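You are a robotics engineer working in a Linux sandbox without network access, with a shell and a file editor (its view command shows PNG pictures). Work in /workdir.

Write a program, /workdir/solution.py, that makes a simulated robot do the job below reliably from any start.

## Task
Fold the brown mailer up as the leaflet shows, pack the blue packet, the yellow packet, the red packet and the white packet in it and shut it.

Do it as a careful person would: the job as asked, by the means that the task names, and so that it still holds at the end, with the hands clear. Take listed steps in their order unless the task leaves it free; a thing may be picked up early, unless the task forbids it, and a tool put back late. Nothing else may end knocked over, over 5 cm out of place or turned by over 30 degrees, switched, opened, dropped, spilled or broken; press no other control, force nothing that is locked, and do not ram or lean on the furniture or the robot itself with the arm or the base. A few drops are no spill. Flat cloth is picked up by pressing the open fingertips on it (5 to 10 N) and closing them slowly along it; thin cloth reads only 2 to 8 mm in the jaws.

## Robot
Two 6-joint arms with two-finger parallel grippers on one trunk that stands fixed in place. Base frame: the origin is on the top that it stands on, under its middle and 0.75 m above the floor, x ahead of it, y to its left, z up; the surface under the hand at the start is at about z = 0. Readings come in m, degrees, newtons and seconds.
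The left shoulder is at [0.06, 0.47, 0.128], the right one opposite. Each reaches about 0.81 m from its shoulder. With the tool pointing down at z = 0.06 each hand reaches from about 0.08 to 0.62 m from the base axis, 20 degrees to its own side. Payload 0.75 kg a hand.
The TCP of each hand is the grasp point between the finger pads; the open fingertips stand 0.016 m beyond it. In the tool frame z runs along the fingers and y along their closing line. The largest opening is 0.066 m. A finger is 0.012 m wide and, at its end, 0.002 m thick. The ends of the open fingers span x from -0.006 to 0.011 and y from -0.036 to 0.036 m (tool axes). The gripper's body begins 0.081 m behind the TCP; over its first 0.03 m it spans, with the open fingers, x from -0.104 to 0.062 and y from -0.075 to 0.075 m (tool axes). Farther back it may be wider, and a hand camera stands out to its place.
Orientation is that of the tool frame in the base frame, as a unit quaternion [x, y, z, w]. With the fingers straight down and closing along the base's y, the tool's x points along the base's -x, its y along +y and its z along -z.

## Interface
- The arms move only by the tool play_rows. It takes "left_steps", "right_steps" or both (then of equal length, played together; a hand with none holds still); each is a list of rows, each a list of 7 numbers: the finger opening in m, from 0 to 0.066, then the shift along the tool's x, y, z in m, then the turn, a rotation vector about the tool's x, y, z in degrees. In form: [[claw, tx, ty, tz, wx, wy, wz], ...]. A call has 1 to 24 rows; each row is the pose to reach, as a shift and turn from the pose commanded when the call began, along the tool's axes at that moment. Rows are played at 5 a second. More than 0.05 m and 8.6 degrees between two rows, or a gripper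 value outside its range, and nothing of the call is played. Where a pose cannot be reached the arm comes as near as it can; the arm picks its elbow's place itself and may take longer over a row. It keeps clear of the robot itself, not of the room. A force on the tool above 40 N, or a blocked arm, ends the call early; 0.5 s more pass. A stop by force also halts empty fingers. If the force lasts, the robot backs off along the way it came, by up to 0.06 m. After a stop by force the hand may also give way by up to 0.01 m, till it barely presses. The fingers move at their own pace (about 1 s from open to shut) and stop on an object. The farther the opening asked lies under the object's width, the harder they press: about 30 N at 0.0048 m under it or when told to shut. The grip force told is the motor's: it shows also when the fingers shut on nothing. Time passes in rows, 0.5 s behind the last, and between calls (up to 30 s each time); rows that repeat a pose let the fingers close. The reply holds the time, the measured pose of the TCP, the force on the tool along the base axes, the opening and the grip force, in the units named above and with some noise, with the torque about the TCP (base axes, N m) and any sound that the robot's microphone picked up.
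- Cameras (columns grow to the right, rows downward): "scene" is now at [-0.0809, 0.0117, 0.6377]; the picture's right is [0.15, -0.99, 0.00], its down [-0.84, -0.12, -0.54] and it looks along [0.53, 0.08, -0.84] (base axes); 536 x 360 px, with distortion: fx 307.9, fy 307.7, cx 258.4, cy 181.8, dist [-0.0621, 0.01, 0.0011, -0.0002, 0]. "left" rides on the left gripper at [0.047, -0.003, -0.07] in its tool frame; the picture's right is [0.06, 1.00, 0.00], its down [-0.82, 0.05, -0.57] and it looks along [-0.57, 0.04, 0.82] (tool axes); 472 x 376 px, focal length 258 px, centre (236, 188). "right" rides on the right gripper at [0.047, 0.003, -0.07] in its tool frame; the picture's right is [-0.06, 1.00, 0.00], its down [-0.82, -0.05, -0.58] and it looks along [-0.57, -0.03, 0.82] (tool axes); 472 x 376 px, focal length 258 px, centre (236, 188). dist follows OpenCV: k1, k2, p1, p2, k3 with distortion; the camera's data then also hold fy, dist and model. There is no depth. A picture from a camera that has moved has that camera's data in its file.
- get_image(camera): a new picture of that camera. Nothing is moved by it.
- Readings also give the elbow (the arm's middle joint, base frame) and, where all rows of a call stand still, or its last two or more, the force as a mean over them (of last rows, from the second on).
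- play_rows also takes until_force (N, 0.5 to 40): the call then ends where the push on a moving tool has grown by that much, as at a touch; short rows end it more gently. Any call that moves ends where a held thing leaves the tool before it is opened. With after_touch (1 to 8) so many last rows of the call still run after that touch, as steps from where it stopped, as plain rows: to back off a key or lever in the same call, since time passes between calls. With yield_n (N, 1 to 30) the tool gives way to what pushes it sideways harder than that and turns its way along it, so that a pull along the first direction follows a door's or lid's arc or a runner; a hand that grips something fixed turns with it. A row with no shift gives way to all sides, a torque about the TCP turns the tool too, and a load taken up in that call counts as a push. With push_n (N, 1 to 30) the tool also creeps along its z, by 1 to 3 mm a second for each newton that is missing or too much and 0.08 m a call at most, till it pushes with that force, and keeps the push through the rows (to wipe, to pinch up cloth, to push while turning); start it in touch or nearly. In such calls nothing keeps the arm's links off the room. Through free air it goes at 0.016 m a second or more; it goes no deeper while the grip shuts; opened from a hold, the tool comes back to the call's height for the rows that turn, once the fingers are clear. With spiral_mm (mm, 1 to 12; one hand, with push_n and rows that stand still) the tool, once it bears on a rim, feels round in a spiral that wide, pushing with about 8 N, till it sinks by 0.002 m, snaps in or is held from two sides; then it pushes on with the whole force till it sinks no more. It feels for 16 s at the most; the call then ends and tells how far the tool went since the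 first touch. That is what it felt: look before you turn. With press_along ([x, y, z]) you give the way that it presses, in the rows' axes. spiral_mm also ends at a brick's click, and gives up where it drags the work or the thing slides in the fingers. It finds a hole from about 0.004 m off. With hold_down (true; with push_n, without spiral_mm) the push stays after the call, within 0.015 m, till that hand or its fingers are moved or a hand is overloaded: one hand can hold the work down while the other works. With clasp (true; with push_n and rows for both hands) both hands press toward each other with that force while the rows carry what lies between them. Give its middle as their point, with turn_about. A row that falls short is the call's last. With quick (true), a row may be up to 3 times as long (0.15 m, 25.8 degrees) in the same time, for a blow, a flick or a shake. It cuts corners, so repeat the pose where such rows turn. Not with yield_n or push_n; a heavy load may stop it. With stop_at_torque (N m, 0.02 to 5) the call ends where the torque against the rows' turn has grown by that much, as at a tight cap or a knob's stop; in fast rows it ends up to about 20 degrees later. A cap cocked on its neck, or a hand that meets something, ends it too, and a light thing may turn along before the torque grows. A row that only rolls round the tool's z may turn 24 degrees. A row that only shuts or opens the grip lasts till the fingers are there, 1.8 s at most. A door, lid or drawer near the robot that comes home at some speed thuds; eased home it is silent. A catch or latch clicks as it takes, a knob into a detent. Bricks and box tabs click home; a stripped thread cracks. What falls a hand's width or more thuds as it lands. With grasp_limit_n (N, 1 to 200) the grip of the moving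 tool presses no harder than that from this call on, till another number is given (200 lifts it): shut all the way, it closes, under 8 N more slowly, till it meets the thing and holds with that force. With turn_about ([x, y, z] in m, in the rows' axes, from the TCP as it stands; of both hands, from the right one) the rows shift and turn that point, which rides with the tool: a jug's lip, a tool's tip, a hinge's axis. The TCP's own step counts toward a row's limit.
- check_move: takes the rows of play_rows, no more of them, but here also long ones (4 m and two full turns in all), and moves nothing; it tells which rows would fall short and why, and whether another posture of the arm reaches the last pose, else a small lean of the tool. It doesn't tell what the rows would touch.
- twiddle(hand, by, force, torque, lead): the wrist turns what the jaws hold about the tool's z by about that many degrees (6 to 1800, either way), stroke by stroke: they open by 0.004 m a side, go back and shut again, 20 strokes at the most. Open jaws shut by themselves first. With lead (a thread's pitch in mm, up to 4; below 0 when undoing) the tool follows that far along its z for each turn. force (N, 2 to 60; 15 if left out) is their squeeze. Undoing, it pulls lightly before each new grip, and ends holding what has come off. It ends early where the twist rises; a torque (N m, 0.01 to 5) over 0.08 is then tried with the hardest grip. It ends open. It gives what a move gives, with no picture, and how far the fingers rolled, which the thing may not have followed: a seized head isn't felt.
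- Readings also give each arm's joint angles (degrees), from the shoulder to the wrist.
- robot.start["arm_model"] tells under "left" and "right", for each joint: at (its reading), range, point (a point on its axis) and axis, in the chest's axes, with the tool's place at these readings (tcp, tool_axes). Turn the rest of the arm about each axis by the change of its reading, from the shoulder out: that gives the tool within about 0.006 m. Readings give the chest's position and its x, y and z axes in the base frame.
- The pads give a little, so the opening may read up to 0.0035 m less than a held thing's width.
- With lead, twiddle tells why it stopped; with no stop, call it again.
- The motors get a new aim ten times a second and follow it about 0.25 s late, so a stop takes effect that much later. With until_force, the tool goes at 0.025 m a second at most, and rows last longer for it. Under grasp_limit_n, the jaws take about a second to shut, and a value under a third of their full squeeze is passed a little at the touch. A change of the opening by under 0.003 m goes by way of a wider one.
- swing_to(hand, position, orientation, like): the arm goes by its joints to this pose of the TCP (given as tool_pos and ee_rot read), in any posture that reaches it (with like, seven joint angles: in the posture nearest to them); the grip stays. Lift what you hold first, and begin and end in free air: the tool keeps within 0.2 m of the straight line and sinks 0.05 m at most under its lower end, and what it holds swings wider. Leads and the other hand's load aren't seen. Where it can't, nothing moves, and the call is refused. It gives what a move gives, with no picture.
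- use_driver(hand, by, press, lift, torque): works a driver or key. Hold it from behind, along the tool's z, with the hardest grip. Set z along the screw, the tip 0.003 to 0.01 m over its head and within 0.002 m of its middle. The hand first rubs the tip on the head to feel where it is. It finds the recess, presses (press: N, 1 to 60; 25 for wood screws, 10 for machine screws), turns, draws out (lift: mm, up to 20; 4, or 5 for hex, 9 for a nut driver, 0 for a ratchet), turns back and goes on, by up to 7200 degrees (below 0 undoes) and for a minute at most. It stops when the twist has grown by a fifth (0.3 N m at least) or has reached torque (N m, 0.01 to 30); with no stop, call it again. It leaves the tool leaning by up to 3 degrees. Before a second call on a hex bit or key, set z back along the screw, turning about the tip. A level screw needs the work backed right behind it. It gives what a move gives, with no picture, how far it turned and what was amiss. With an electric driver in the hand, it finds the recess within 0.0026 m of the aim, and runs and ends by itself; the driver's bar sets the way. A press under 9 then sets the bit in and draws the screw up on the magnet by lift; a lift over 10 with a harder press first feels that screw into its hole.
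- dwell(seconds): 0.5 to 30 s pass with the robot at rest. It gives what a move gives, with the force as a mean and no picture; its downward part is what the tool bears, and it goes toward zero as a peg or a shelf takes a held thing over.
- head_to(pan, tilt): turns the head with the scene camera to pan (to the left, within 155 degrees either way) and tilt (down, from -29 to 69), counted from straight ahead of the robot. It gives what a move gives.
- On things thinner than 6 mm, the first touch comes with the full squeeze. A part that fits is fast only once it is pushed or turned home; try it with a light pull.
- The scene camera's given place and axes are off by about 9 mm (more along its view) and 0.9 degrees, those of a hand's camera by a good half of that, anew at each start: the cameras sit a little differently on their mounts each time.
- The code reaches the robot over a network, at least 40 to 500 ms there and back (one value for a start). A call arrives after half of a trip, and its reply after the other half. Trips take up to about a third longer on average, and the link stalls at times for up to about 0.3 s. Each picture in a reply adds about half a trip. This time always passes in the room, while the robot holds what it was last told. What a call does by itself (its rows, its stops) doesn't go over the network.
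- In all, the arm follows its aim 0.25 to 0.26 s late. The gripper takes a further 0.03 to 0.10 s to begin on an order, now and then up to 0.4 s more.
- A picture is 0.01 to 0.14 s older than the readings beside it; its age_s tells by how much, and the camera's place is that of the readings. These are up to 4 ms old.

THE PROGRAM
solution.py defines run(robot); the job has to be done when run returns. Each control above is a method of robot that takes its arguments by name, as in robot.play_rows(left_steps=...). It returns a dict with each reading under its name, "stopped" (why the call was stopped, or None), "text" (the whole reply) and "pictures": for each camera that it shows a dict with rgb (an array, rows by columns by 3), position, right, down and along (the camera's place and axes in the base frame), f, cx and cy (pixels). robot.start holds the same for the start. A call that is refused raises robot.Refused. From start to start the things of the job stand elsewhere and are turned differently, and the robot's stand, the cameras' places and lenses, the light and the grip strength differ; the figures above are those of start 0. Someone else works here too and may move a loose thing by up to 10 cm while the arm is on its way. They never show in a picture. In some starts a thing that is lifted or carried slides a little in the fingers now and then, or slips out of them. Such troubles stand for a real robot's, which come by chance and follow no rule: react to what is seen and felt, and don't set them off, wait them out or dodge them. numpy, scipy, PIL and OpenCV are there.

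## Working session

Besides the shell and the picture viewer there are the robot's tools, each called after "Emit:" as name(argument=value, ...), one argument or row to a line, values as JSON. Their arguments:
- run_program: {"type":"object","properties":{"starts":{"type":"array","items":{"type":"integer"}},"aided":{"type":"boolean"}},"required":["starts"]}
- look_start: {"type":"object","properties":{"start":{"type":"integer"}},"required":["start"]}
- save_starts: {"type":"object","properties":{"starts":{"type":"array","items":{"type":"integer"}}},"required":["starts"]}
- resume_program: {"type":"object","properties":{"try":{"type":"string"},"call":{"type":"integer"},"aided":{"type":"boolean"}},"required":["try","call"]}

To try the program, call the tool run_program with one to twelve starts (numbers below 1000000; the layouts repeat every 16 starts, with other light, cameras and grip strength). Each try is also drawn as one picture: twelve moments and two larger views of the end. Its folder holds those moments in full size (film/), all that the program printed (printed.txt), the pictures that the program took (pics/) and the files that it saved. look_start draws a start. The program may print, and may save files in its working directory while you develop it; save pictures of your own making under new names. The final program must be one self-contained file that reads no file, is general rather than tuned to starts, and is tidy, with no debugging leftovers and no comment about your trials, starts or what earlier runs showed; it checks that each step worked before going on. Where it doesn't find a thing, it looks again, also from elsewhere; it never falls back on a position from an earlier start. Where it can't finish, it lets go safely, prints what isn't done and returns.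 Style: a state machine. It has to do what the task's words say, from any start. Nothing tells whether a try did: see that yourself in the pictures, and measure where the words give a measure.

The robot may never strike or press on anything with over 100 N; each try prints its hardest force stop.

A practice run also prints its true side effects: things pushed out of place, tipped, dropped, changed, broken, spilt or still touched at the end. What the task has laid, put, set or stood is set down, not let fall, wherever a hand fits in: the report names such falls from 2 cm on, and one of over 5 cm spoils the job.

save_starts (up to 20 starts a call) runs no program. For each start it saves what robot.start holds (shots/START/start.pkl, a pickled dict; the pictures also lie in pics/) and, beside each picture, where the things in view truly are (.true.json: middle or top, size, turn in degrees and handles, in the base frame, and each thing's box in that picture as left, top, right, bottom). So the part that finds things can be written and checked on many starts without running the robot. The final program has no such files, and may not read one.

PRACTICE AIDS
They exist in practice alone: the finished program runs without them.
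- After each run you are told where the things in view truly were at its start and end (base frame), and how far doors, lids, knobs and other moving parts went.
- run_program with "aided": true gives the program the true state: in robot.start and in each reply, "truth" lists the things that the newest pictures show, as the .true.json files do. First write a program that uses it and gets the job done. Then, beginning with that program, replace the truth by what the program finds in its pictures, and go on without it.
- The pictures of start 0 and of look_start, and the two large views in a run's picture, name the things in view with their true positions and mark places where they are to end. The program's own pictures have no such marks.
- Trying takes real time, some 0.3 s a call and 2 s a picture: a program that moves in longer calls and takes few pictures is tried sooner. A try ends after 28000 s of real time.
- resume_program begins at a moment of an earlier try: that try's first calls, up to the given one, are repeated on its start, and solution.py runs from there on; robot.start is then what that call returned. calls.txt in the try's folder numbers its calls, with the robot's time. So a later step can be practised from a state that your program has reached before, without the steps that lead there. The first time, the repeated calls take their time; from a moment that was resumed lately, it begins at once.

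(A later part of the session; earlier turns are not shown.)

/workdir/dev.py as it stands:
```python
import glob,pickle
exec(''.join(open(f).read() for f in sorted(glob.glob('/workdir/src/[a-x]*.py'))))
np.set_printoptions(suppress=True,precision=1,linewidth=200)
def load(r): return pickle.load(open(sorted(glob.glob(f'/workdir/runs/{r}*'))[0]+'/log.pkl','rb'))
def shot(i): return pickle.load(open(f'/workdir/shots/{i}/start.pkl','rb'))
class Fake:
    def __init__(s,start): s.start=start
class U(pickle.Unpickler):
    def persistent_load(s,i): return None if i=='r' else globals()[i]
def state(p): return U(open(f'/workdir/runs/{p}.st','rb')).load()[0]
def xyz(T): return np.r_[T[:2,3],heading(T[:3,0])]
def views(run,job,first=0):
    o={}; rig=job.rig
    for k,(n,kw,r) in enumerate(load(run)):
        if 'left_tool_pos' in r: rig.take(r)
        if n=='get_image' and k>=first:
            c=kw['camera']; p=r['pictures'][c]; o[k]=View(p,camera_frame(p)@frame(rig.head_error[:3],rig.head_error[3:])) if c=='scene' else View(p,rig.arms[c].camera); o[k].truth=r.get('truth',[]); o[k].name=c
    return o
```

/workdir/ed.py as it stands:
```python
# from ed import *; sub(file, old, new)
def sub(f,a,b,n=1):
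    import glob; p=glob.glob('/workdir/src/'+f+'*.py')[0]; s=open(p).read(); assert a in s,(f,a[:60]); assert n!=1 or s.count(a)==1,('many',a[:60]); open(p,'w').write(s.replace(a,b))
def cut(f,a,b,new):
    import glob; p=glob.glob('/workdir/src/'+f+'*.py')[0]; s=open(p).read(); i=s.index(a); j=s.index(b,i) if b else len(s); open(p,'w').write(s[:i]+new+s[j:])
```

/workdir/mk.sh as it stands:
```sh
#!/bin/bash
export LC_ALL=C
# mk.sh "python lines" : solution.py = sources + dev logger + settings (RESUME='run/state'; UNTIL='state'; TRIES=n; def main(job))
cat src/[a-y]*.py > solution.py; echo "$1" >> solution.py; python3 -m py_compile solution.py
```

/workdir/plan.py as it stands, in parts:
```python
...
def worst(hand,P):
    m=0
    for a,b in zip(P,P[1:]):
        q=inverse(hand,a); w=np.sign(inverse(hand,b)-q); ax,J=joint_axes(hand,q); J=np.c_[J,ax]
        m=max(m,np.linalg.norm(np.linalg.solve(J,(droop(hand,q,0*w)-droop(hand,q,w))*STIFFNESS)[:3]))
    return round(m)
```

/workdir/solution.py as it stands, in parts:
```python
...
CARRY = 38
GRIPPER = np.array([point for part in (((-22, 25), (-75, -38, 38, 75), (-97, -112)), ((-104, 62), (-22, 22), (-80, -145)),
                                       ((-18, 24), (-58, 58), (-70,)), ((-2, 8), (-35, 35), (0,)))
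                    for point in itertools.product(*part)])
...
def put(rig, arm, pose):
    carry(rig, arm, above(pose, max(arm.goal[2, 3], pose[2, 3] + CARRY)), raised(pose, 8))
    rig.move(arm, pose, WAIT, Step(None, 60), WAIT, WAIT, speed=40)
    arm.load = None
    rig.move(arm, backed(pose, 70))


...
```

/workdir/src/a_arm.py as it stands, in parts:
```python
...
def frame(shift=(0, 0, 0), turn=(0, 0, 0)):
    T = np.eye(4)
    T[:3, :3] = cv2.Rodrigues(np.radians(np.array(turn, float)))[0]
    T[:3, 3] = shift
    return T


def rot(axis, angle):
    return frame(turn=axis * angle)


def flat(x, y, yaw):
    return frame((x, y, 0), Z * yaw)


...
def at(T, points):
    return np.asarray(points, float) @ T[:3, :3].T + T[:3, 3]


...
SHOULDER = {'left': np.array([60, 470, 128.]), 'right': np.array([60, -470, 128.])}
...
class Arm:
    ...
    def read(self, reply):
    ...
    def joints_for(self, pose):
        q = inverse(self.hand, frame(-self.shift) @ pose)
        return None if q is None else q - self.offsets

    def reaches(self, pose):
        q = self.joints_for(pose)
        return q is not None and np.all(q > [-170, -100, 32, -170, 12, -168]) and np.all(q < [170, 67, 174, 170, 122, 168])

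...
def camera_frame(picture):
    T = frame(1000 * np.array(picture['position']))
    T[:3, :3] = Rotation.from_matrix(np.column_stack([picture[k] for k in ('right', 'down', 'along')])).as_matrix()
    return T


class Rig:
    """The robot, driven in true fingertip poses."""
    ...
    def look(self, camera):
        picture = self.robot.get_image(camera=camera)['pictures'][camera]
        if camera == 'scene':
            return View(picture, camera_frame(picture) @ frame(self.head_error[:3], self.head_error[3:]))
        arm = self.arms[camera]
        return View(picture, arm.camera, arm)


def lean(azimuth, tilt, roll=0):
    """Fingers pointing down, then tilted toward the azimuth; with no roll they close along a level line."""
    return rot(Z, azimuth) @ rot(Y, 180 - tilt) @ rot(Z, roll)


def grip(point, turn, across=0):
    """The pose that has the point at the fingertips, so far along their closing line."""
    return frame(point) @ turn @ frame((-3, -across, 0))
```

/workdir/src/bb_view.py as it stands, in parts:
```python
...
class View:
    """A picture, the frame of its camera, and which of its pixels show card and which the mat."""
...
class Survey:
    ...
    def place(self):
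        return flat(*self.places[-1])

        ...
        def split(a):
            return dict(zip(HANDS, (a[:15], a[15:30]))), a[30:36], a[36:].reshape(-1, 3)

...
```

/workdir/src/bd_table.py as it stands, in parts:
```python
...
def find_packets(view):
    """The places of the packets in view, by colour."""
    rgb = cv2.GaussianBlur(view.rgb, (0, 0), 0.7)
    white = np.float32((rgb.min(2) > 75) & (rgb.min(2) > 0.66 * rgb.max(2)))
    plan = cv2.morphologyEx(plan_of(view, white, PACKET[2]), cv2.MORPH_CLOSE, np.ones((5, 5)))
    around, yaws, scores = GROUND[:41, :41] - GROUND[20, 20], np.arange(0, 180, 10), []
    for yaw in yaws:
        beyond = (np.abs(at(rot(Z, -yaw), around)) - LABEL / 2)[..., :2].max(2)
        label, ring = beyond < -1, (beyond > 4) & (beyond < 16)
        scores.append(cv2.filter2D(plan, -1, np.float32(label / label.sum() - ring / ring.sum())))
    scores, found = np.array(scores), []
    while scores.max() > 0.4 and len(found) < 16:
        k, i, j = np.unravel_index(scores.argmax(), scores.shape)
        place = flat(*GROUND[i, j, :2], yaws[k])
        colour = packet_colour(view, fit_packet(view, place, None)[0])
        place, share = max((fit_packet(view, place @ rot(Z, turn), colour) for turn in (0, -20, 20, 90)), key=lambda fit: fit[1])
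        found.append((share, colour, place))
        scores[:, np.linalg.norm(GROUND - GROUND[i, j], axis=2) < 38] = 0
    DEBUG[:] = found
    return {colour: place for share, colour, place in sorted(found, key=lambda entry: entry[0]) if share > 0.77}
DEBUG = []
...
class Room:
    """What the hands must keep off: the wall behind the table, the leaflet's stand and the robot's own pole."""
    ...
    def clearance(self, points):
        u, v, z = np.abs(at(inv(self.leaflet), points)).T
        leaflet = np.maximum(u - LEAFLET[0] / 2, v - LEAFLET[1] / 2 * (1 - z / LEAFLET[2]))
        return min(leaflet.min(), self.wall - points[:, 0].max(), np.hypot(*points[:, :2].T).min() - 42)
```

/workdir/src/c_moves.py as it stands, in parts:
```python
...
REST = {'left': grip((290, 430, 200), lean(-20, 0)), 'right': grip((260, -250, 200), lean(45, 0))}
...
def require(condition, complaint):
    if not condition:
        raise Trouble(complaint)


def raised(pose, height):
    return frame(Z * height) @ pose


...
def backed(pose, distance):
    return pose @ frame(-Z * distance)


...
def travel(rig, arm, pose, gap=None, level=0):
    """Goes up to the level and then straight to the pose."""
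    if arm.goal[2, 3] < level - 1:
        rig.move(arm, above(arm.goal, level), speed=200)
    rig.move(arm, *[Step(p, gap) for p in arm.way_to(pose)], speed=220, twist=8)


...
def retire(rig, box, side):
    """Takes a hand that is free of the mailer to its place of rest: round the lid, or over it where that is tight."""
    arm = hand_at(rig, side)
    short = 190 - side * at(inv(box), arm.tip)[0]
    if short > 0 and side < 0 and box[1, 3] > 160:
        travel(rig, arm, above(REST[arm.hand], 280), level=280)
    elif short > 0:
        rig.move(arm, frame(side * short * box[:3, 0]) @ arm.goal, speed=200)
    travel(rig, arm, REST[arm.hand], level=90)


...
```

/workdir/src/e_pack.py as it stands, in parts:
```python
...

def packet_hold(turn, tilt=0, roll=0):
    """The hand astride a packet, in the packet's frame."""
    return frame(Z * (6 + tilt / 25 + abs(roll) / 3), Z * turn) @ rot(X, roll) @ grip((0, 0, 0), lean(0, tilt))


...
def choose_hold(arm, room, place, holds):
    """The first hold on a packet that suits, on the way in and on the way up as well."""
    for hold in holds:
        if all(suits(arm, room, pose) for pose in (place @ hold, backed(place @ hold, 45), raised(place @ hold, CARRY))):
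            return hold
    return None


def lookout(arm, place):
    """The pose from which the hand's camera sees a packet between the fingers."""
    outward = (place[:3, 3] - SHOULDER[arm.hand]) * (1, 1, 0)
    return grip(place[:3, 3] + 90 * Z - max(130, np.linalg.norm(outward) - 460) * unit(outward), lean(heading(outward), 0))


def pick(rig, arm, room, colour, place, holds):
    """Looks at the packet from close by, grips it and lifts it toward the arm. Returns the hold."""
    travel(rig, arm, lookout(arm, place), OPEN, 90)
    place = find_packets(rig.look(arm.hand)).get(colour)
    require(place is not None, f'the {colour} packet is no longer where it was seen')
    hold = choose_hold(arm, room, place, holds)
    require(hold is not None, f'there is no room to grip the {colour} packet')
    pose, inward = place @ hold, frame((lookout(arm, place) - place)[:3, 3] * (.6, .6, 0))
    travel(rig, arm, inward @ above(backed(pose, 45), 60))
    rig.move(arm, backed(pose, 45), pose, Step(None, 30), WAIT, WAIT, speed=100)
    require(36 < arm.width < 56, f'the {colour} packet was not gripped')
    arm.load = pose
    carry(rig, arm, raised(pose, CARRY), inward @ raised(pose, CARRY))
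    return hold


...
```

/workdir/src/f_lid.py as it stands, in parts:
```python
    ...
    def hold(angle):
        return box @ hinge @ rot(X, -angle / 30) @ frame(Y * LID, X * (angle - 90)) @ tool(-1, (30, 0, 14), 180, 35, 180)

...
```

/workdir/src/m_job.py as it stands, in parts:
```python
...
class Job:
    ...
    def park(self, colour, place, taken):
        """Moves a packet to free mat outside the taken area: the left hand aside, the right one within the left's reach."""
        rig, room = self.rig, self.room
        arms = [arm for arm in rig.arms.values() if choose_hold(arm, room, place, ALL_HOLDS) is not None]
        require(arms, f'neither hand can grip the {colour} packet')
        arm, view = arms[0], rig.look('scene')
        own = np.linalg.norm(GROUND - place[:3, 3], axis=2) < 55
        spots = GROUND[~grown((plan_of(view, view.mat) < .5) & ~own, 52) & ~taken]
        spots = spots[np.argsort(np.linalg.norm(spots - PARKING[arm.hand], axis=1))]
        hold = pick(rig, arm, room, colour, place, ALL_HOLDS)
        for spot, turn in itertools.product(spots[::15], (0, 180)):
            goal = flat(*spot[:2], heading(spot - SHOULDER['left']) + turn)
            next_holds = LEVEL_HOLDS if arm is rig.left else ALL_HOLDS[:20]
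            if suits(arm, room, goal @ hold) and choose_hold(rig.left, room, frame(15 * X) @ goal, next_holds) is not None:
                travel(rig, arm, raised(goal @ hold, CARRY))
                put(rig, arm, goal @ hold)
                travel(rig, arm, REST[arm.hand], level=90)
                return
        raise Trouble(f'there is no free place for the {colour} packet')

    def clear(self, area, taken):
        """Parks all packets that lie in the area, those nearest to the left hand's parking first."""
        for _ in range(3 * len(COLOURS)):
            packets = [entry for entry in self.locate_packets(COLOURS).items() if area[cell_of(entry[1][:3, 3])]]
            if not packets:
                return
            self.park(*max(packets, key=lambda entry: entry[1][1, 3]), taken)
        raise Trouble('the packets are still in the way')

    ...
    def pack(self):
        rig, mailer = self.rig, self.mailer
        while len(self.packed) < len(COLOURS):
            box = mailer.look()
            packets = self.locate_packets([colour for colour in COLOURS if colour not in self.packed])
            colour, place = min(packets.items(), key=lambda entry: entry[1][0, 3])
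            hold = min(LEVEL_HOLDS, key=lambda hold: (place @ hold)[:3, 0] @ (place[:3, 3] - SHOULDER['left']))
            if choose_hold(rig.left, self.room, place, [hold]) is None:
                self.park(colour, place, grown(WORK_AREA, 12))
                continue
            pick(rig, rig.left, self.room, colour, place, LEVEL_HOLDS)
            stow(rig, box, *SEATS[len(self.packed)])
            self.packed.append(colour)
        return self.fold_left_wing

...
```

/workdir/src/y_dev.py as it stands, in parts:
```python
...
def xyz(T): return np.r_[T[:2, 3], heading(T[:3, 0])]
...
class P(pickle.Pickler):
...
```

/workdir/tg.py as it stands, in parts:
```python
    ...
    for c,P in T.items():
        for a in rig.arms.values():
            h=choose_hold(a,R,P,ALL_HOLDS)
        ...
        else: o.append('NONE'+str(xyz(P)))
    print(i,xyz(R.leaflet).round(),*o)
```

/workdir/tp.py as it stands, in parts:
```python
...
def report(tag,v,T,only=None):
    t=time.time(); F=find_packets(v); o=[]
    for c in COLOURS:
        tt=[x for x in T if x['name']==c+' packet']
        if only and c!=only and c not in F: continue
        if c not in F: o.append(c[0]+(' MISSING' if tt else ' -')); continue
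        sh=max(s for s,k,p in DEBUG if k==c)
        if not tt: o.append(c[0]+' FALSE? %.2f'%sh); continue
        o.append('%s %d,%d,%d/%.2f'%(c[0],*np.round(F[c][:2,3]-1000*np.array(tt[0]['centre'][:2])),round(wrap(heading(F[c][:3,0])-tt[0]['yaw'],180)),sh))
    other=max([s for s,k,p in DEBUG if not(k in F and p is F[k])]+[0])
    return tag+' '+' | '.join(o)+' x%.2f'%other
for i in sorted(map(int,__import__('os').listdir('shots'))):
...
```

```bash
cd /workdir && grep -n "def worst" -A10 opt.py && cat > t13.py <<'E'
exec(open('opt.py').read()); import json
rig=Rig(Fake(shot(0))); a=rig.left
s=shot(13); p=s['pictures']['scene']; v=View(p,camera_frame(p)); T=json.load(open(sorted(glob.glob(f'shots/13/pics/*scene*.true.json'))[0])); T=T if isinstance(T,list) else T['things']
R=Room(v); F=find_packets(v); T={t['name'][:-7]:flat(1000*t['centre'][0],1000*t['centre'][1],t['yaw']) for t in T if t['name'].endswith('packet')}; R.wall=640; R.leaflet[:3,3]-=np.mean([(F[c]-T[c])[:3,3] for c in F],0)
print(xyz(R.leaflet)); P=T['white']; o=[]
for sk,t,r,h in itertools.product((0,10,-10,20,-20,28,-28,35,-35),(0,14,28,41,50,-14,-28,-41),(0,10,-10),(0,180)):
    pose=P@packet_hold(h+sk,t,r); q=a.joints_for(pose)
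    if q is None: continue
    c=min(R.clearance(at(x,GRIPPER)) for x in (pose,backed(pose,45),raised(pose,38)))
    o.append((min(c-12,(q[2]-76)/1.5),sk,t,r,h,round(c),round(R.clearance(at(pose,GRIPPER))),q.round().tolist(),worst('left',[backed(pose,45),pose,raised(pose,38)]) if a.joints_for(raised(pose,38)) is not None and a.joints_for(backed(pose,45)) is not None else 0))
for x in sorted(o)[::-1][:12]: print(x[1:])
E
python3 t13.py
```

```text
python3.13: can't open file '/workdir/t13.py': [Errno 2] No such file or directory
```

```bash
cd /workdir && python3 -c "
import cv2,glob
im=cv2.imread(sorted(glob.glob('shots/13/pics/*scene*.png'))[0]); cv2.imwrite('v/m.png',cv2.resize(im[:200,100:460],None,fx=2,fy=2))"
```

```text
(no output)
```

View /workdir/v/m.png

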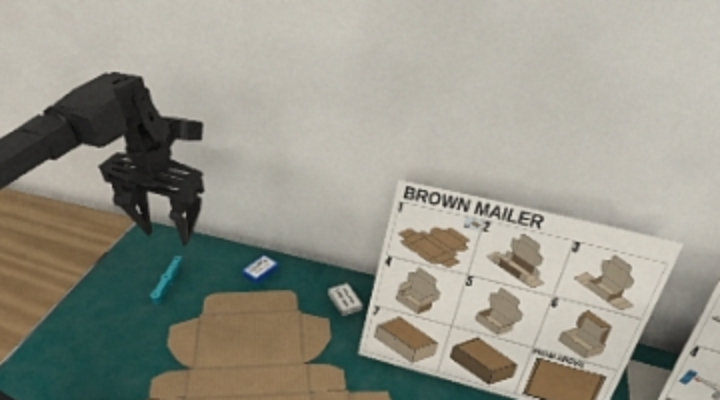

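```bash
cd /workdir && grep -n "def worst" -A8 *.py | cut -c1-250; cat > t13.py <<'E'
exec(open('opt.py').read()); import json
rig=Rig(Fake(shot(0))); a=rig.left
s=shot(13); p=s['pictures']['scene']; v=View(p,camera_frame(p)); T=json.load(open(sorted(glob.glob(f'shots/13/pics/*scene*.true.json'))[0])); T=T if isinstance(T,list) else T['things']
R=Room(v); F=find_packets(v); T={t['name'][:-7]:flat(1000*t['centre'][0],1000*t['centre'][1],t['yaw']) for t in T if t['name'].endswith('packet')}; R.wall=640; R.leaflet[:3,3]-=np.mean([(F[c]-T[c])[:3,3] for c in F],0)
print(xyz(R.leaflet)); P=T['white']; o=[]
for sk,t,r,h in itertools.product((0,10,-10,20,-20,28,-28,35,-35),(0,14,28,41,50,-14,-28,-41),(0,10,-10),(0,180)):
    pose=P@packet_hold(h+sk,t,r); q=a.joints_for(pose)
    if q is None: continue
    c=min(R.clearance(at(x,GRIPPER)) for x in (pose,backed(pose,45),raised(pose,38)))
    o.append((min(c-12,(q[2]-76)/1.5),sk,t,r,h,round(c),round(R.clearance(at(pose,GRIPPER))),q.round().tolist(),worst('left',[backed(pose,45),pose,raised(pose,38)]) if a.joints_for(raised(pose,38)) is not None and a.joints_for(backed(pose,45)) is not None else 0))
for x in sorted(o)[::-1][:12]: print(x[1:])
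E
python3 t13.py
```

```text
plan.py:36:def worst(hand,P):
plan.py-37-    m=0
plan.py-38-    for a,b in zip(P,P[1:]):
plan.py-39-        q=inverse(hand,a); w=np.sign(inverse(hand,b)-q); ax,J=joint_axes(hand,q); J=np.c_[J,ax]
plan.py-40-        m=max(m,np.linalg.norm(np.linalg.solve(J,(droop(hand,q,0*w)-droop(hand,q,w))*STIFFNESS)[:3]))
plan.py-41-    return round(m)
[519.1 -86.5 -90. ]
(35, -41, -10, 0, 16, 16, [-16.0, 41.0, 78.0, -49.0, 58.0, -65.0], 26)
(35, 41, 10, 180, 17, 17, [-16.0, 41.0, 78.0, -49.0, 58.0, 114.0], 26)
(35, -28, -10, 0, 22, 22, [-20.0, 39.0, 77.0, -33.0, 54.0, -80.0], 26)
(35, 28, 10, 180, 17, 17, [-21.0, 38.0, 77.0, -32.0, 55.0, 99.0], 27)
(35, 50, 10, 180, 11, 13, [-13.0, 43.0, 78.0, -58.0, 63.0, 123.0], 27)
(35, -14, -10, 0, 27, 27, [-26.0, 38.0, 74.0, -13.0, 55.0, -97.0], 28)
(28, -28, -10, 0, 16, 16, [-20.0, 41.0, 73.0, -33.0, 60.0, -74.0], 28)
(28, 28, 10, 180, 17, 17, [-20.0, 40.0, 73.0, -32.0, 60.0, 105.0], 28)
(28, -14, -10, 0, 25, 25, [-25.0, 39.0, 72.0, -15.0, 58.0, -89.0], 10)
(20, -14, -10, 0, 21, 21, [-25.0, 41.0, 69.0, -16.0, 62.0, -81.0], 10)
(20, 0, -10, 0, 12, 12, [-30.0, 40.0, 68.0, 1.0, 61.0, -95.0], 10)
(28, 0, -10, 0, 9, 9, [-31.0, 40.0, 68.0, 3.0, 62.0, -104.0], 10)
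```

```bash
cd /workdir && cat > e.py <<'E'
from ed import *
cut('e_','def packet_hold','def lookout','''# How the hand stands over a packet: turned askew, tilted along it, rolled across it, and which way round.
Hold = namedtuple('Hold', 'skew tilt roll turn')
ALL_HOLDS = [Hold(*way) for way in itertools.product(range(-33, 34, 11), (-28, -14, 0, 14, 28, 41), (-10, 0, 10), (0, 180))]
LEVEL_HOLDS = [Hold(0, 0, 0, 0), Hold(0, 0, 0, 180)]


def astride(place, hold):
    height = 6 + hold.tilt / 25 + abs(hold.roll) / 3
    return place @ frame(Z * height, Z * (hold.turn + hold.skew)) @ rot(X, hold.roll) @ grip((0, 0, 0), lean(0, hold.tilt))


def effort(arm, room, place, hold):
    """How awkward a hold is; infinite where the arm is stretched out, twisted far or too near to the room."""
    pose = astride(place, hold)
    if not all(arm.reaches(p) and room.clearance(at(p, GRIPPER)) > 12 for p in (pose, backed(pose, 45), raised(pose, CARRY))):
        return np.inf
    q = arm.joints_for(pose)
    return np.abs(hold[:3]) @ (2, 1, 5) + 6 * max(86 - q[2], 0) if q[2] > 66 and abs(q[3] + q[5]) < 125 else np.inf


def easiest(arm, room, place, holds):
    return min((effort(arm, room, place, hold), hold) for hold in holds)


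''')
sub('e_','''    hold = choose_hold(arm, room, place, holds)
    require(hold is not None, f'there is no room to grip the {colour} packet')
    pose, inward = place @ hold,''','''    cost, hold = easiest(arm, room, place, holds)
    require(cost < np.inf, f'there is no room to grip the {colour} packet')
    pose, inward = astride(place, hold),''')
sub('e_','    return hold\n\n\ndef carry','    return hold._replace(skew=0)\n\n\ndef carry')
cut('m_',"        arms = [arm for arm in rig.arms.values() if choose_hold","        own = ","""        cost, hand = min((easiest(arm, room, place, ALL_HOLDS)[0] + 50 * (arm is rig.right), hand) for hand, arm in rig.arms.items())
        require(cost < np.inf, f'neither hand can grip the {colour} packet')
        arm, view = rig.arms[hand], rig.look('scene')
""")
cut('m_',"            next_holds = ","                travel(rig, arm, REST","""            pose = astride(goal, hold)
            next_holds = [Hold(0, tilt, 0, turn) for tilt in ((0,) if arm is rig.left else (0, 14, 28, 41))]
            if effort(arm, room, goal, hold) < 120 and easiest(rig.left, room, frame(15 * X) @ goal, next_holds)[0] < 45:
                travel(rig, arm, raised(pose, CARRY))
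                put(rig, arm, pose)
""")
cut('m_',"            hold = min(LEVEL_HOLDS, key","                self.park(","""            hold = LEVEL_HOLDS[int(place[:3, 0] @ (place[:3, 3] - SHOULDER['left']) < 0)]
            if effort(rig.left, self.room, place, hold) > 60:
""")
sub('bd_',"if share > 0.77}","if share > (0.77 if colour == 'white' else 0.65)}")
E
python3 e.py; python3 - <<'E'
s=open('/workdir/tg.py').read().split('\n')
s=[s[0]]+s[4:]
t='\n'.join(s)
i=t.index("        for a in rig.arms"); j=t.index("    print(i,")
t=t[:i]+"""        c,h,a=min((easiest(a,R,P,ALL_HOLDS)[0]+50*(a is rig.right),easiest(a,R,P,ALL_HOLDS)[1],a.hand) for a in rig.arms.values()); o.append('%s%d,%d,%d:%.0f'%(a[0],*h[:3],c))
"""+t[j:]
open('/workdir/tg.py','w').write(t)
t=open('/workdir/tp.py').read().replace("other=max([s for s,k,p in DEBUG if not(k in F and p is F[k])]+[0])","other=tuple(max([s for s,k,p in DEBUG if not(k in F and p is F[k]) and (k=='white')==w]+[0]) for w in (1,0))").replace("' x%.2f'%other","' x%.2f %.2f'%other")
open('/workdir/tp.py','w').write(t)
E
(python3 tg.py &  python3 tp.py | awk '{print $1,$(NF-1),$NF, /MISS|FALSE/?$0:""}' | tr '\n' ';'; wait)
```

```text
0 [ 499. -112.  -86.] l-22,28,0:72 l0,28,0:28 l0,0,0:0 r0,0,0:50
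1 [521. -70. -98.] l0,0,0:0 l0,-14,0:14 l0,41,0:41 r0,0,0:50
2 [ 549. -107.  -90.] l0,0,0:11 l0,0,0:0 l0,0,0:0 l0,28,0:28
3 [526. -64. -92.] l-11,41,0:63 l0,-28,0:45 l0,41,0:41 l0,41,0:62
4 [542. -45. -92.] l-33,41,-10:157 l0,14,0:14 l0,0,0:3 l0,0,0:0
5 [ 539. -102.  -92.] l0,14,0:14 l0,28,0:28 l0,28,0:28 l0,41,0:41
6 [501. -37. -86.] l0,0,0:8 l0,14,0:14 l0,0,0:0 r0,0,0:50
7 [ 544. -109.  -88.] l0,0,0:0 r0,0,0:50 l0,14,0:14 l0,41,0:41
8 [518. -95. -88.] l0,0,0:0 r0,0,0:50 l0,-14,-10:71 r0,0,0:50
9 [ 538. -104.  -86.] l0,0,0:0 r0,0,0:50 l0,0,0:0 l0,14,0:19
10 [ 537. -125.  -90.] l0,0,0:0 r0,0,0:50 r0,0,0:50 l0,0,-10:92
11 [ 524. -111.  -92.] l-33,41,0:107 l0,28,0:40 l0,0,0:0 l0,14,0:14
12 [532. -90. -88.] l0,14,0:14 r0,14,0:64 l33,41,0:107 l0,0,0:0
13 [519. -87. -90.] l0,28,0:28 r11,0,0:72 l0,41,0:41 l11,0,-10:179
14 [528. -62. -84.] l0,0,0:12 r0,0,0:50 r0,14,0:64 l33,41,0:107
15 [525. -55. -92.] l0,0,0:0 l0,41,0:41 l0,0,0:0 l0,14,0:14
0 x0.53 0.00 ;1 x0.49 0.12 ;2 x0.46 0.50 ;3 x0.51 0.00 ;4 x0.47 0.00 ;5 x0.49 0.45 ;6 x0.65 0.00 ;7 x0.54 0.00 ;8 x0.56 0.00 ;9 x0.00 0.47 ;10 x0.47 0.52 ;11 x0.43 0.00 ;12 x0.59 0.00 ;13 x0.66 0.00 ;14 x0.56 0.00 ;15 x0.41 0.00 ;16 x0.44 0.00 ;32 x0.54 0.45 ;48 x0.34 0.65 ;64 x0.38 0.00 ;80 x0.41 0.00 ;96 x0.41 0.48 ;112 x0.51 0.00 ;s4 x0.62 0.00 ;b x0.47 0.00 ;s8 x0.74 0.00 ;b x0.61 0.00 ;s12 x0.51 0.44 ;b x0.54 0.00 ;s13 x0.76 0.48 ;b x0.56 0.00 ;
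```

```bash
cd /workdir && sed -i "s/else 0.65)}/else 0.7)}/" src/bd_table.py && ./mk.sh "TRIES=1"
```

```text
(no output)
```

Emit:
run_program(
  starts=[0,4,8,12,13],
  aided=true,
)

```text
start 0: the program ran to its end; ended at 103 s after 65 calls; force stops 0; side effects: none; picture: runs/071_start0/film.png
truly, at the start (base frame, m): brown mailer middle [0.141, 0.218, 0.002], turned -96.0 degrees; blue packet middle [0.536, 0.188, 0.008], turned -158.0 degrees; brown mailer inside top [0.145, 0.217, 0.003], turned -96.0 degrees; yellow packet middle [0.277, -0.032, 0.008], turned -87.0 degrees; red packet middle [0.482, 0.345, 0.008], turned 49.0 degrees; white packet middle [0.112, -0.126, 0.008], turned -33.0 degrees; leaflet middle [0.494, -0.56, 0.133], turned -90.0 degrees; large grey hook middle [0.301, -0.376, 0.005], turned -10.0 degrees; brown mailer left back ear middle [0.251, 0.342, 0.002], turned to 0.0 degrees (shut 90.0, open 0.0); brown mailer left lid wing middle [0.348, 0.319, 0.002], turned to 0.0 degrees (shut 90.0, open 0.0); brown mailer left wall top middle [0.158, 0.392, 0.002], turned to 0.0 degrees (shut 90.0, open 0.0); brown mailer left outer wall middle [0.155, 0.357, 0.002], turned to 0.0 degrees (shut 90.0, open 0.0); brown mailer left inner wall middle [0.162, 0.426, 0.002], turned to 0.0 degrees (shut 90.0, open 0.0); white neck cover middle [0.275, -0.26, 0.007], turned -78.0 degrees; brown mailer back wall middle [0.239, 0.208, 0.002], turned to -0.0 degrees (shut 90.0, open 0.0); brown mailer lid middle [0.335, 0.199, 0.002], turned to -0.0 degrees (shut 90.0, open 0.0)
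truly, at the end (base frame, m): brown mailer middle [0.141, 0.218, 0.002], turned -96.0 degrees; blue packet middle [0.536, 0.188, 0.008], turned -158.0 degrees; brown mailer inside top [0.145, 0.217, 0.003], turned -96.0 degrees; yellow packet middle [0.228, -0.097, 0.008], turned -89.0 degrees; red packet middle [0.437, 0.477, 0.008], turned 0.0 degrees; white packet middle [0.112, -0.126, 0.008], turned -33.0 degrees; white neck cover middle [0.275, -0.26, 0.007], turned -78.0 degrees; wide steel spring middle [0.2, -0.235, 0.01], turned -70.0 degrees; black grip pad middle [0.195, -0.305, 0.004], turned -105.0 degrees; brown mailer left back ear middle [0.251, 0.342, 0.002], turned to 0.0 degrees (shut 90.0, open 0.0); large grey hook middle [0.301, -0.376, 0.005], turned -10.0 degrees; brown mailer left inner wall middle [0.162, 0.426, 0.002], turned to 0.0 degrees (shut 90.0, open 0.0); brown mailer left lid wing middle [0.348, 0.319, 0.002], turned to 0.0 degrees (shut 90.0, open 0.0); brown mailer left wall top middle [0.158, 0.392, 0.002], turned to 0.0 degrees (shut 90.0, open 0.0); brown mailer left outer wall middle [0.155, 0.357, 0.002], turned to 0.0 degrees (shut 90.0, open 0.0); white hanger lever middle [0.094, -0.216, 0.004], turned -85.0 degrees
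truly, parts that move: brown mailer left back ear turns from 90 (shut) to 0 (open) degrees: 0 at the start, 0 to 0 on the way, 0 at the end; brown mailer left lid wing turns from 90 (shut) to 0 (open) degrees: 0 at the start, 0 to 0 on the way, 0 at the end; brown mailer left wall top turns from 90 (shut) to 0 (open) degrees: 0 at the start, 0 to 0 on the way, 0 at the end; brown mailer left outer wall turns from 90 (shut) to 0 (open) degrees: 0 at the start, 0 to 0 on the way, 0 at the end; brown mailer left inner wall turns from 90 (shut) to 0 (open) degrees: 0 at the start, 0 to 0 on the way, 0 at the end; brown mailer back wall turns from 90 (shut) to 0 (open) degrees: -0 at the start, -0 to -0 on the way, -0 at the end; brown mailer lid turns from 90 (shut) to 0 (open) degrees: -0 at the start, -0 to -0 on the way, -0 at the end; brown mailer tuck flap turns from 90 (shut) to 0 (open) degrees: -0 at the start, -0 to -0 on the way, -0 at the end

start 4: the program ran to its end; ended at 224 s after 116 calls; force stops 1, the hardest at 40 N; side effects: none; picture: runs/071_start4/film.png
truly, at the start (base frame, m): brown mailer middle [0.233, 0.37, 0.002], turned -91.0 degrees; blue packet middle [0.597, 0.291, 0.008], turned -121.0 degrees; brown mailer inside top [0.237, 0.37, 0.003], turned -91.0 degrees; yellow packet middle [0.302, 0.02, 0.008], turned -47.0 degrees; red packet middle [0.363, 0.104, 0.008], turned 11.0 degrees; white packet middle [0.157, 0.046, 0.008], turned -5.0 degrees; leaflet middle [0.494, -0.51, 0.133], turned -90.0 degrees; large grey hook middle [0.301, -0.326, 0.005], turned -10.0 degrees; brown mailer back wall middle [0.331, 0.368, 0.002], turned to -0.0 degrees (shut 90.0, open 0.0); brown mailer lid middle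 [0.428, 0.366, 0.002], turned to 0.0 degrees (shut 90.0, open 0.0); brown mailer left lid wing middle [0.432, 0.486, 0.002], turned to 0.0 degrees (shut 90.0, open 0.0); brown mailer left back ear middle [0.333, 0.503, 0.002], turned to 0.0 degrees (shut 90.0, open 0.0); white hanger frame middle [0.157, -0.51, 0.01], turned -90.0 degrees; brown mailer tuck flap middle [0.52, 0.363, 0.002], turned to -0.0 degrees (shut 90.0, open 0.0); brown mailer left outer wall middle [0.237, 0.51, 0.002], turned to 0.0 degrees (shut 90.0, open 0.0); white neck cover middle [0.275, -0.21, 0.007], turned -78.0 degrees
truly, at the end (base frame, m): brown mailer middle [0.233, 0.371, 0.002], turned -91.0 degrees; blue packet middle [0.403, 0.582, 0.02], turned 21.0 degrees; brown mailer inside top [0.237, 0.371, 0.003], turned -91.0 degrees; yellow packet middle [0.251, 0.674, 0.008], turned 48.0 degrees; red packet middle [0.344, 0.649, 0.008], turned -147.0 degrees; white packet middle [0.447, 0.716, 0.008], turned 33.0 degrees; white neck cover middle [0.275, -0.21, 0.007], turned -78.0 degrees; wide steel spring middle [0.2, -0.185, 0.01], turned -70.0 degrees; large grey hook middle [0.301, -0.326, 0.005], turned -10.0 degrees; brown mailer back wall middle [0.331, 0.369, 0.002], turned to -0.0 degrees (shut 90.0, open 0.0); black grip pad middle [0.195, -0.255, 0.004], turned -105.0 degrees; brown mailer left back ear middle [0.333, 0.504, 0.002], turned to 0.0 degrees (shut 90.0, open 0.0); brown mailer left outer wall middle [0.236, 0.511, 0.002], turned to 0.0 degrees (shut 90.0, open 0.0); brown mailer left wall top middle [0.237, 0.546, 0.002], turned to -0.0 degrees (shut 90.0, open 0.0); brown mailer left lid wing middle [0.432, 0.487, 0.002], turned to -0.0 degrees (shut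 90.0, open 0.0); brown mailer lid middle [0.427, 0.367, 0.002], turned to 0.0 degrees (shut 90.0, open 0.0)
truly, parts that move: brown mailer back wall turns from 90 (shut) to 0 (open) degrees: -0 at the start, -0 to -0 on the way, -0 at the end; brown mailer lid turns from 90 (shut) to 0 (open) degrees: 0 at the start, 0 to 0 on the way, 0 at the end; brown mailer left lid wing turns from 90 (shut) to 0 (open) degrees: 0 at the start, 0 to 0 on the way, -0 at the end; brown mailer left back ear turns from 90 (shut) to 0 (open) degrees: 0 at the start, 0 to 0 on the way, 0 at the end; brown mailer tuck flap turns from 90 (shut) to 0 (open) degrees: -0 at the start, -0 to -0 on the way, -0 at the end; brown mailer left outer wall turns from 90 (shut) to 0 (open) degrees: 0 at the start, 0 to 0 on the way, 0 at the end; brown mailer left wall top turns from 90 (shut) to 0 (open) degrees: 0 at the start, 0 to 0 on the way, -0 at the end; brown mailer left inner wall turns from 90 (shut) to 0 (open) degrees: 0 at the start, 0 to 0 on the way, 0 at the end

start 8: the program ran to its end; ended at 155 s after 85 calls; force stops 0; side effects: none; picture: runs/071_start8/film.png
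truly, at the start (base frame, m): brown mailer middle [0.185, 0.199, 0.002], turned 97.0 degrees; blue packet middle [0.505, 0.399, 0.008], turned -85.0 degrees; brown mailer inside top [0.181, 0.198, 0.003], turned 97.0 degrees; yellow packet middle [0.167, -0.12, 0.008], turned 136.0 degrees; red packet middle [0.362, 0.032, 0.008], turned 59.0 degrees; white packet middle [0.31, -0.111, 0.008], turned 47.0 degrees; leaflet middle [0.494, -0.56, 0.133], turned -90.0 degrees; large grey hook middle [0.301, -0.376, 0.005], turned -10.0 degrees; white neck cover middle [0.275, -0.26, 0.007], turned -78.0 degrees; brown mailer front wall middle [0.282, 0.211, 0.002], turned to 0.0 degrees (shut 90.0, open 0.0); brown mailer right front ear middle [0.264, 0.345, 0.002], turned to -0.0 degrees (shut 90.0, open 0.0); black grip pad middle [0.195, -0.305, 0.004], turned -105.0 degrees; white hanger frame middle [0.157, -0.56, 0.01], turned -90.0 degrees; small grey hook middle [0.28, -0.708, 0.006], turned 10.0 degrees; brown mailer right outer wall middle [0.168, 0.338, 0.002], turned to 0.0 degrees (shut 90.0, open 0.0); brown mailer right wall top middle [0.163, 0.372, 0.002], turned to 0.0 degrees (shut 90.0, open 0.0)
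truly, at the end (base frame, m): brown mailer middle [0.153, 0.196, 0.002], turned 13.0 degrees; blue packet middle [0.505, 0.399, 0.008], turned -85.0 degrees; brown mailer inside top [0.152, 0.2, 0.003], turned 13.0 degrees; yellow packet middle [0.167, -0.12, 0.008], turned 136.0 degrees; red packet middle [0.443, 0.467, 0.008], turned -1.0 degrees; white packet middle [0.31, -0.111, 0.008], turned 47.0 degrees; white neck cover middle [0.275, -0.26, 0.007], turned -78.0 degrees; wide steel spring middle [0.2, -0.235, 0.01], turned -70.0 degrees; brown mailer right lid wing middle [0.225, 0.415, 0.002], turned to 0.6 degrees (shut 90.0, open 0.0); black grip pad middle [0.195, -0.305, 0.004], turned -105.0 degrees; brown mailer right back ear middle [0.261, 0.321, 0.002], turned to 0.7 degrees (shut 90.0, open 0.0); large grey hook middle [0.301, -0.376, 0.005], turned -10.0 degrees; white hanger lever middle [0.094, -0.216, 0.004], turned -85.0 degrees; brown mailer right wall top middle [0.323, 0.236, 0.002], turned to 0.1 degrees (shut 90.0, open 0.0); brown mailer right inner wall middle [0.356, 0.244, 0.002], turned to 0.0 degrees (shut 90.0, open 0.0); brown mailer lid middle [0.108, 0.385, 0.002], turned to 0.0 degrees (shut 90.0, open 0.0)
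truly, parts that move: brown mailer front wall turns from 90 (shut) to 0 (open) degrees: 0 at the start, 0 to 0.1 on the way, 0.1 at the end; brown mailer right front ear turns from 90 (shut) to 0 (open) degrees: -0 at the start, -0 to 0.4 on the way, 0.4 at the end; brown mailer right outer wall turns from 90 (shut) to 0 (open) degrees: 0 at the start, 0 to 0.5 on the way, 0.3 at the end; brown mailer right wall top turns from 90 (shut) to 0 (open) degrees: 0 at the start, 0 to 0.1 on the way, 0.1 at the end; brown mailer right inner wall turns from 90 (shut) to 0 (open) degrees: 0 at the start, 0 to 0 on the way, 0 at the end; brown mailer right back ear turns from 90 (shut) to 0 (open) degrees: 0 at the start, 0 to 0.7 on the way, 0.7 at the end; brown mailer left front ear turns from 90 (shut) to 0 (open) degrees: -0 at the start, -0 to -0 on the way, 0 at the end; brown mailer left outer wall turns from 90 (shut) to 0 (open) degrees: 0 at the start, 0 to 0.1 on the way, 0 at the end

start 12: the program ran to its end; ended at 527 s after 295 calls; force stops 0; side effects: none; picture: runs/071_start12/film.png
truly, at the start (base frame, m): brown mailer middle [0.095, 0.289, 0.002], turned -89.0 degrees; blue packet middle [0.264, -0.009, 0.008], turned 107.0 degrees; brown mailer inside top [0.099, 0.289, 0.003], turned -89.0 degrees; yellow packet middle [0.076, -0.089, 0.008], turned 78.0 degrees; red packet middle [0.592, 0.239, 0.008], turned 103.0 degrees; white packet middle [0.323, 0.087, 0.008], turned 14.0 degrees; brown mailer left lid wing middle [0.288, 0.415, 0.002], turned to 0.0 degrees (shut 90.0, open 0.0); brown mailer tuck flap middle [0.382, 0.297, 0.002], turned to -0.0 degrees (shut 90.0, open 0.0); brown mailer right lid wing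 middle [0.294, 0.174, 0.002], turned to 0.0 degrees (shut 90.0, open 0.0); brown mailer right back ear middle [0.195, 0.157, 0.002], turned to 0.0 degrees (shut 90.0, open 0.0); brown mailer lid middle [0.29, 0.294, 0.002], turned to -0.0 degrees (shut 90.0, open 0.0); leaflet middle [0.533, -0.094, 0.133], turned -87.0 degrees; brown mailer right inner wall middle [0.1, 0.08, 0.002], turned to 0.0 degrees (shut 90.0, open 0.0); teal dryer arm middle [0.475, 0.548, 0.008], turned -173.0 degrees; brown mailer right wall top middle [0.1, 0.115, 0.002], turned to 0.0 degrees (shut 90.0, open 0.0); brown mailer left back ear middle [0.188, 0.427, 0.002], turned to 0.0 degrees (shut 90.0, open 0.0)
truly, at the end (base frame, m): brown mailer middle [0.131, 0.197, 0.002], turned -71.0 degrees; blue packet middle [0.5, 0.413, 0.008], turned 171.0 degrees; brown mailer inside top [0.135, 0.198, 0.003], turned -71.0 degrees; yellow packet middle [0.27, -0.085, 0.008], turned 110.0 degrees; red packet middle [0.592, 0.239, 0.008], turned 103.0 degrees; white packet middle [0.443, 0.479, 0.008], turned 0.0 degrees; white neck cover middle [0.275, -0.26, 0.007], turned -78.0 degrees; wide steel spring middle [0.2, -0.235, 0.01], turned -70.0 degrees; brown mailer left lid wing middle [0.278, 0.374, 0.002], turned to 0.3 degrees (shut 90.0, open 0.0); black grip pad middle [0.195, -0.305, 0.004], turned -105.0 degrees; large grey hook middle [0.301, -0.376, 0.005], turned -10.0 degrees; brown mailer left back ear middle [0.179, 0.356, 0.002], turned to 0.3 degrees (shut 90.0, open 0.0); white hanger lever middle [0.094, -0.216, 0.004], turned -85.0 degrees; brown mailer lid middle [0.315, 0.26, 0.002], turned to 0.0 degrees (shut 90.0, open 0.0); brown mailer tuck flap middle [0.403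, 0.29, 0.002], turned to 0.0 degrees (shut 90.0, open 0.0); blue hanger jaw middle [0.074, -0.293, 0.012], turned -96.0 degrees
truly, parts that move: brown mailer left lid wing turns from 90 (shut) to 0 (open) degrees: 0 at the start, 0 to 0.3 on the way, 0.3 at the end; brown mailer tuck flap turns from 90 (shut) to 0 (open) degrees: -0 at the start, -0 to -0 on the way, 0 at the end; brown mailer right lid wing turns from 90 (shut) to 0 (open) degrees: 0 at the start, 0 to 0.1 on the way, 0.1 at the end; brown mailer right back ear turns from 90 (shut) to 0 (open) degrees: 0 at the start, 0 to 0.1 on the way, 0.1 at the end; brown mailer lid turns from 90 (shut) to 0 (open) degrees: -0 at the start, -0 to -0 on the way, 0 at the end; brown mailer right inner wall turns from 90 (shut) to 0 (open) degrees: 0 at the start, 0 to 0 on the way, -0 at the end; brown mailer right wall top turns from 90 (shut) to 0 (open) degrees: 0 at the start, 0 to 0 on the way, -0 at the end; brown mailer left back ear turns from 90 (shut) to 0 (open) degrees: 0 at the start, 0 to 0.3 on the way, 0.3 at the end

start 13: the program ran to its end; ended at 260 s after 135 calls; force stops 0; side effects: none; picture: runs/071_start13/film.png
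truly, at the start (base frame, m): brown mailer middle [0.215, 0.248, 0.002], turned -67.0 degrees; blue packet middle [0.568, 0.38, 0.008], turned -21.0 degrees; brown mailer inside top [0.218, 0.25, 0.003], turned -67.0 degrees; yellow packet middle [0.104, -0.054, 0.008], turned -47.0 degrees; red packet middle [0.304, -0.067, 0.008], turned 98.0 degrees; white packet middle [0.545, 0.187, 0.008], turned 44.0 degrees; leaflet middle [0.494, -0.56, 0.133], turned -90.0 degrees; brown mailer left lid wing middle [0.347, 0.437, 0.002], turned to 0.0 degrees (shut 90.0, open 0.0); large grey hook middle [0.301, -0.376, 0.005], turned -10.0 degrees; brown mailer lid middle [0.393, 0.325, 0.002], turned to 0.0 degrees (shut 90.0, open 0.0); brown mailer tuck flap middle [0.478, 0.362, 0.002], turned to -0.0 degrees (shut 90.0, open 0.0); brown mailer left back ear middle [0.25, 0.41, 0.002], turned to 0.0 degrees (shut 90.0, open 0.0); teal dryer arm middle [0.475, 0.548, 0.008], turned -173.0 degrees; brown mailer back wall middle [0.305, 0.287, 0.002], turned to -0.0 degrees (shut 90.0, open 0.0); white neck cover middle [0.275, -0.26, 0.007], turned -78.0 degrees; brown mailer right lid wing middle [0.443, 0.215, 0.002], turned to 0.0 degrees (shut 90.0, open 0.0)
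truly, at the end (base frame, m): brown mailer middle [0.123, 0.198, 0.002], turned -70.0 degrees; blue packet middle [0.568, 0.38, 0.008], turned -21.0 degrees; brown mailer inside top [0.127, 0.199, 0.003], turned -70.0 degrees; yellow packet middle [0.228, -0.088, 0.008], turned 98.0 degrees; red packet middle [0.3, -0.068, 0.008], turned 97.0 degrees; white packet middle [0.443, 0.474, 0.008], turned -2.0 degrees; white neck cover middle [0.275, -0.26, 0.007], turned -78.0 degrees; wide steel spring middle [0.2, -0.235, 0.01], turned -70.0 degrees; brown mailer left lid wing middle [0.265, 0.378, 0.002], turned to 0.4 degrees (shut 90.0, open 0.0); black grip pad middle [0.195, -0.305, 0.004], turned -105.0 degrees; large grey hook middle [0.301, -0.376, 0.005], turned -10.0 degrees; brown mailer left back ear middle [0.167, 0.358, 0.002], turned to 0.4 degrees (shut 90.0, open 0.0); brown mailer lid middle [0.306, 0.265, 0.002], turned to 0.0 degrees (shut 90.0, open 0.0); brown mailer tuck flap middle [0.393, 0.297, 0.002], turned to -0.0 degrees (shut 90.0, open 0.0); white hanger lever middle [0.094, -0.216, 0.004], turned -85.0 degrees; blue hanger jaw middle [0.074, -0.293, 0.012], turned -96.0 degrees
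truly, parts that move: brown mailer left lid wing turns from 90 (shut) to 0 (open) degrees: 0 at the start, 0 to 0.4 on the way, 0.4 at the end; brown mailer lid turns from 90 (shut) to 0 (open) degrees: 0 at the start, 0 to 0 on the way, 0 at the end; brown mailer tuck flap turns from 90 (shut) to 0 (open) degrees: -0 at the start, -0 to -0 on the way, -0 at the end; brown mailer left back ear turns from 90 (shut) to 0 (open) degrees: 0 at the start, 0 to 0.4 on the way, 0.4 at the end; brown mailer back wall turns from 90 (shut) to 0 (open) degrees: -0 at the start, -0.1 to -0 on the way, -0 at the end; brown mailer right lid wing turns from 90 (shut) to 0 (open) degrees: 0 at the start, 0 to 0.1 on the way, 0.1 at the end; brown mailer left outer wall turns from 90 (shut) to 0 (open) degrees: 0 at the start, 0 to 0 on the way, 0 at the end; brown mailer left wall top turns from 90 (shut) to 0 (open) degrees: 0 at the start, 0 to 0.1 on the way, 0.1 at the end
```

```bash
cd /workdir && for s in 0 4 8 12 13; do echo "== $s"; f=runs/071_start$s/out.txt; n=$(grep -nE '^[a-z]' $f | head -1 | cut -d: -f1); grep -E "STATE|STOP|TEXT" $f | cut -c1-150; head -n ${n:-999} $f | tail -n 9 | cut -c1-160; done
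```

```text
== 0
0 STATE find_things call 0 M141,218,2/-96/0
35 STATE spread_blank call 35 M141,218,2/-96/0
49  .carry<put l e-1,0,-1 F2,1,4 w40.3 
50  .put l e-1,0,-3 F3,0,4 w60.3 
51  .put l e1,-1,-1 F1,0,-6 w60.3 
52  .travel<park l e1,0,-0 F1,-0,-7 w60.3 
53  .travel<park l e1,1,-0 F7,-1,3 w60.3 
58  .travel<pick l e-2,0,-1 F-5,10,-3 w65.1 
60  .travel<pick l e0,0,0 F6,-10,-2 w65.1 
61  .pick l e1,1,-0 F-5,10,3 w30.3 
spread blank: the yellow packet was not gripped
== 4
0 STATE find_things call 0 M233,370,2/-91/0
35 STATE spread_blank call 35 M233,370,2/-91/0
STOP 110 stopped in row 4 (left hand): the force on the tool passed its limit at 40 N (the readings are from after the stop); the commanded pose is no
101  .travel<park l e1,-0,2 F-7,3,-7 w59.9 
105 LOOK spread_blank q177 229,369,-91 err -4.0,-0.4,-0.2
106  .travel<hover l e-1,0,-2 F3,0,4 w65.0 
107  .hover<__init__ l e-3,-1,-2 F3,0,6 w65.0 
108  .feel_down l e-3,-1,-1 F1,2,12 w65.0 
109  .feel_down l e-3,-1,1 F-4,6,18 w64.7 
STOP 110 stopped in row 4 (left hand): the force on the tool passed its limit at 40 N (the readings are from after the stop); the commanded pose is now the meas
112  .__init__<spread_blank l e-0,0,-0 F-1,-0,-1 w65.0 
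spread blank: stopped in row 4 (left hand): the force on the tool passed its limit at 40 N (the readings are from after the stop); the commanded pose is now the
== 8
0 STATE find_things call 0 M185,199,2/97/0
35 STATE spread_blank call 35 M185,199,2/97/0
68  .travel<spread_blank l e0,0,0 F-7,1,-4 w54.3 
75 LOOK spread_blank q193 152,198,13 err -0.2,2.8,0.5
76  .travel<hover l e0,0,-0 F-3,8,-0 w66.1 
77  .hover<__init__ l e0,1,-1 F1,-2,5 w66.1 
78  .feel_down l e-0,1,-2 F-0,0,4 w66.1 
79  .feel_down l e-0,1,0 F-2,0,10 w66.1 
80  .__init__<spread_blank l e-10,-4,1 F-16,14,23 w63.8 
81  .__init__<spread_blank l e-0,1,0 F-1,3,3 w37.8 M153,195,2/13/0
spread blank: the fingertips missed the slots
== 12
0 STATE find_things call 0 M95,289,2/-89/0
35 STATE spread_blank call 35 M95,289,2/-89/0
86 STATE clear_work_area call 86 M131,197,2/-71/0
288  .pick r e0,1,-1 F1,2,6 w40.0 
289  .carry<pick r e1,2,2 F4,8,-3 w40.0 
290  .travel<park r e1,0,-1 F-5,-10,-0 w40.0 
291  .carry<put r e0,1,-0 F0,2,4 w40.0 
292  .put r e1,0,-1 F2,2,4 w60.0 
293  .put r e1,1,1 F0,0,-6 w60.0 
294  .travel<park r e1,0,1 F1,0,-7 w60.0 
295  .travel<park r e3,1,-1 F8,8,2 w60.0 
clear work area: the packets are still in the way
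== 13
0 STATE find_things call 0 M215,248,2/-67/0
35 STATE spread_blank call 35 M215,248,2/-67/0
70 STATE clear_work_area call 70 M123,198,2/-70/0
111  .put l e-1,1,-2 F-3,-0,2 w60.2 
112  .put l e0,0,-1 F0,0,-6 w60.2 
113  .travel<park l e-0,1,1 F1,-0,-8 w60.2 
114  .travel<park l e-1,3,-0 F8,-1,3 w60.2 
119  .travel<pick l e-2,2,-1 F-5,12,-1 w64.1 
121  .travel<pick l e-0,1,-1 F2,-1,2 w64.1 
122  .pick l e1,-1,-0 F-6,11,5 w40.0 
123  .carry<pick l e1,1,-2 F6,-11,-6 w40.0 
clear work area: there is no free place for the red packet
```

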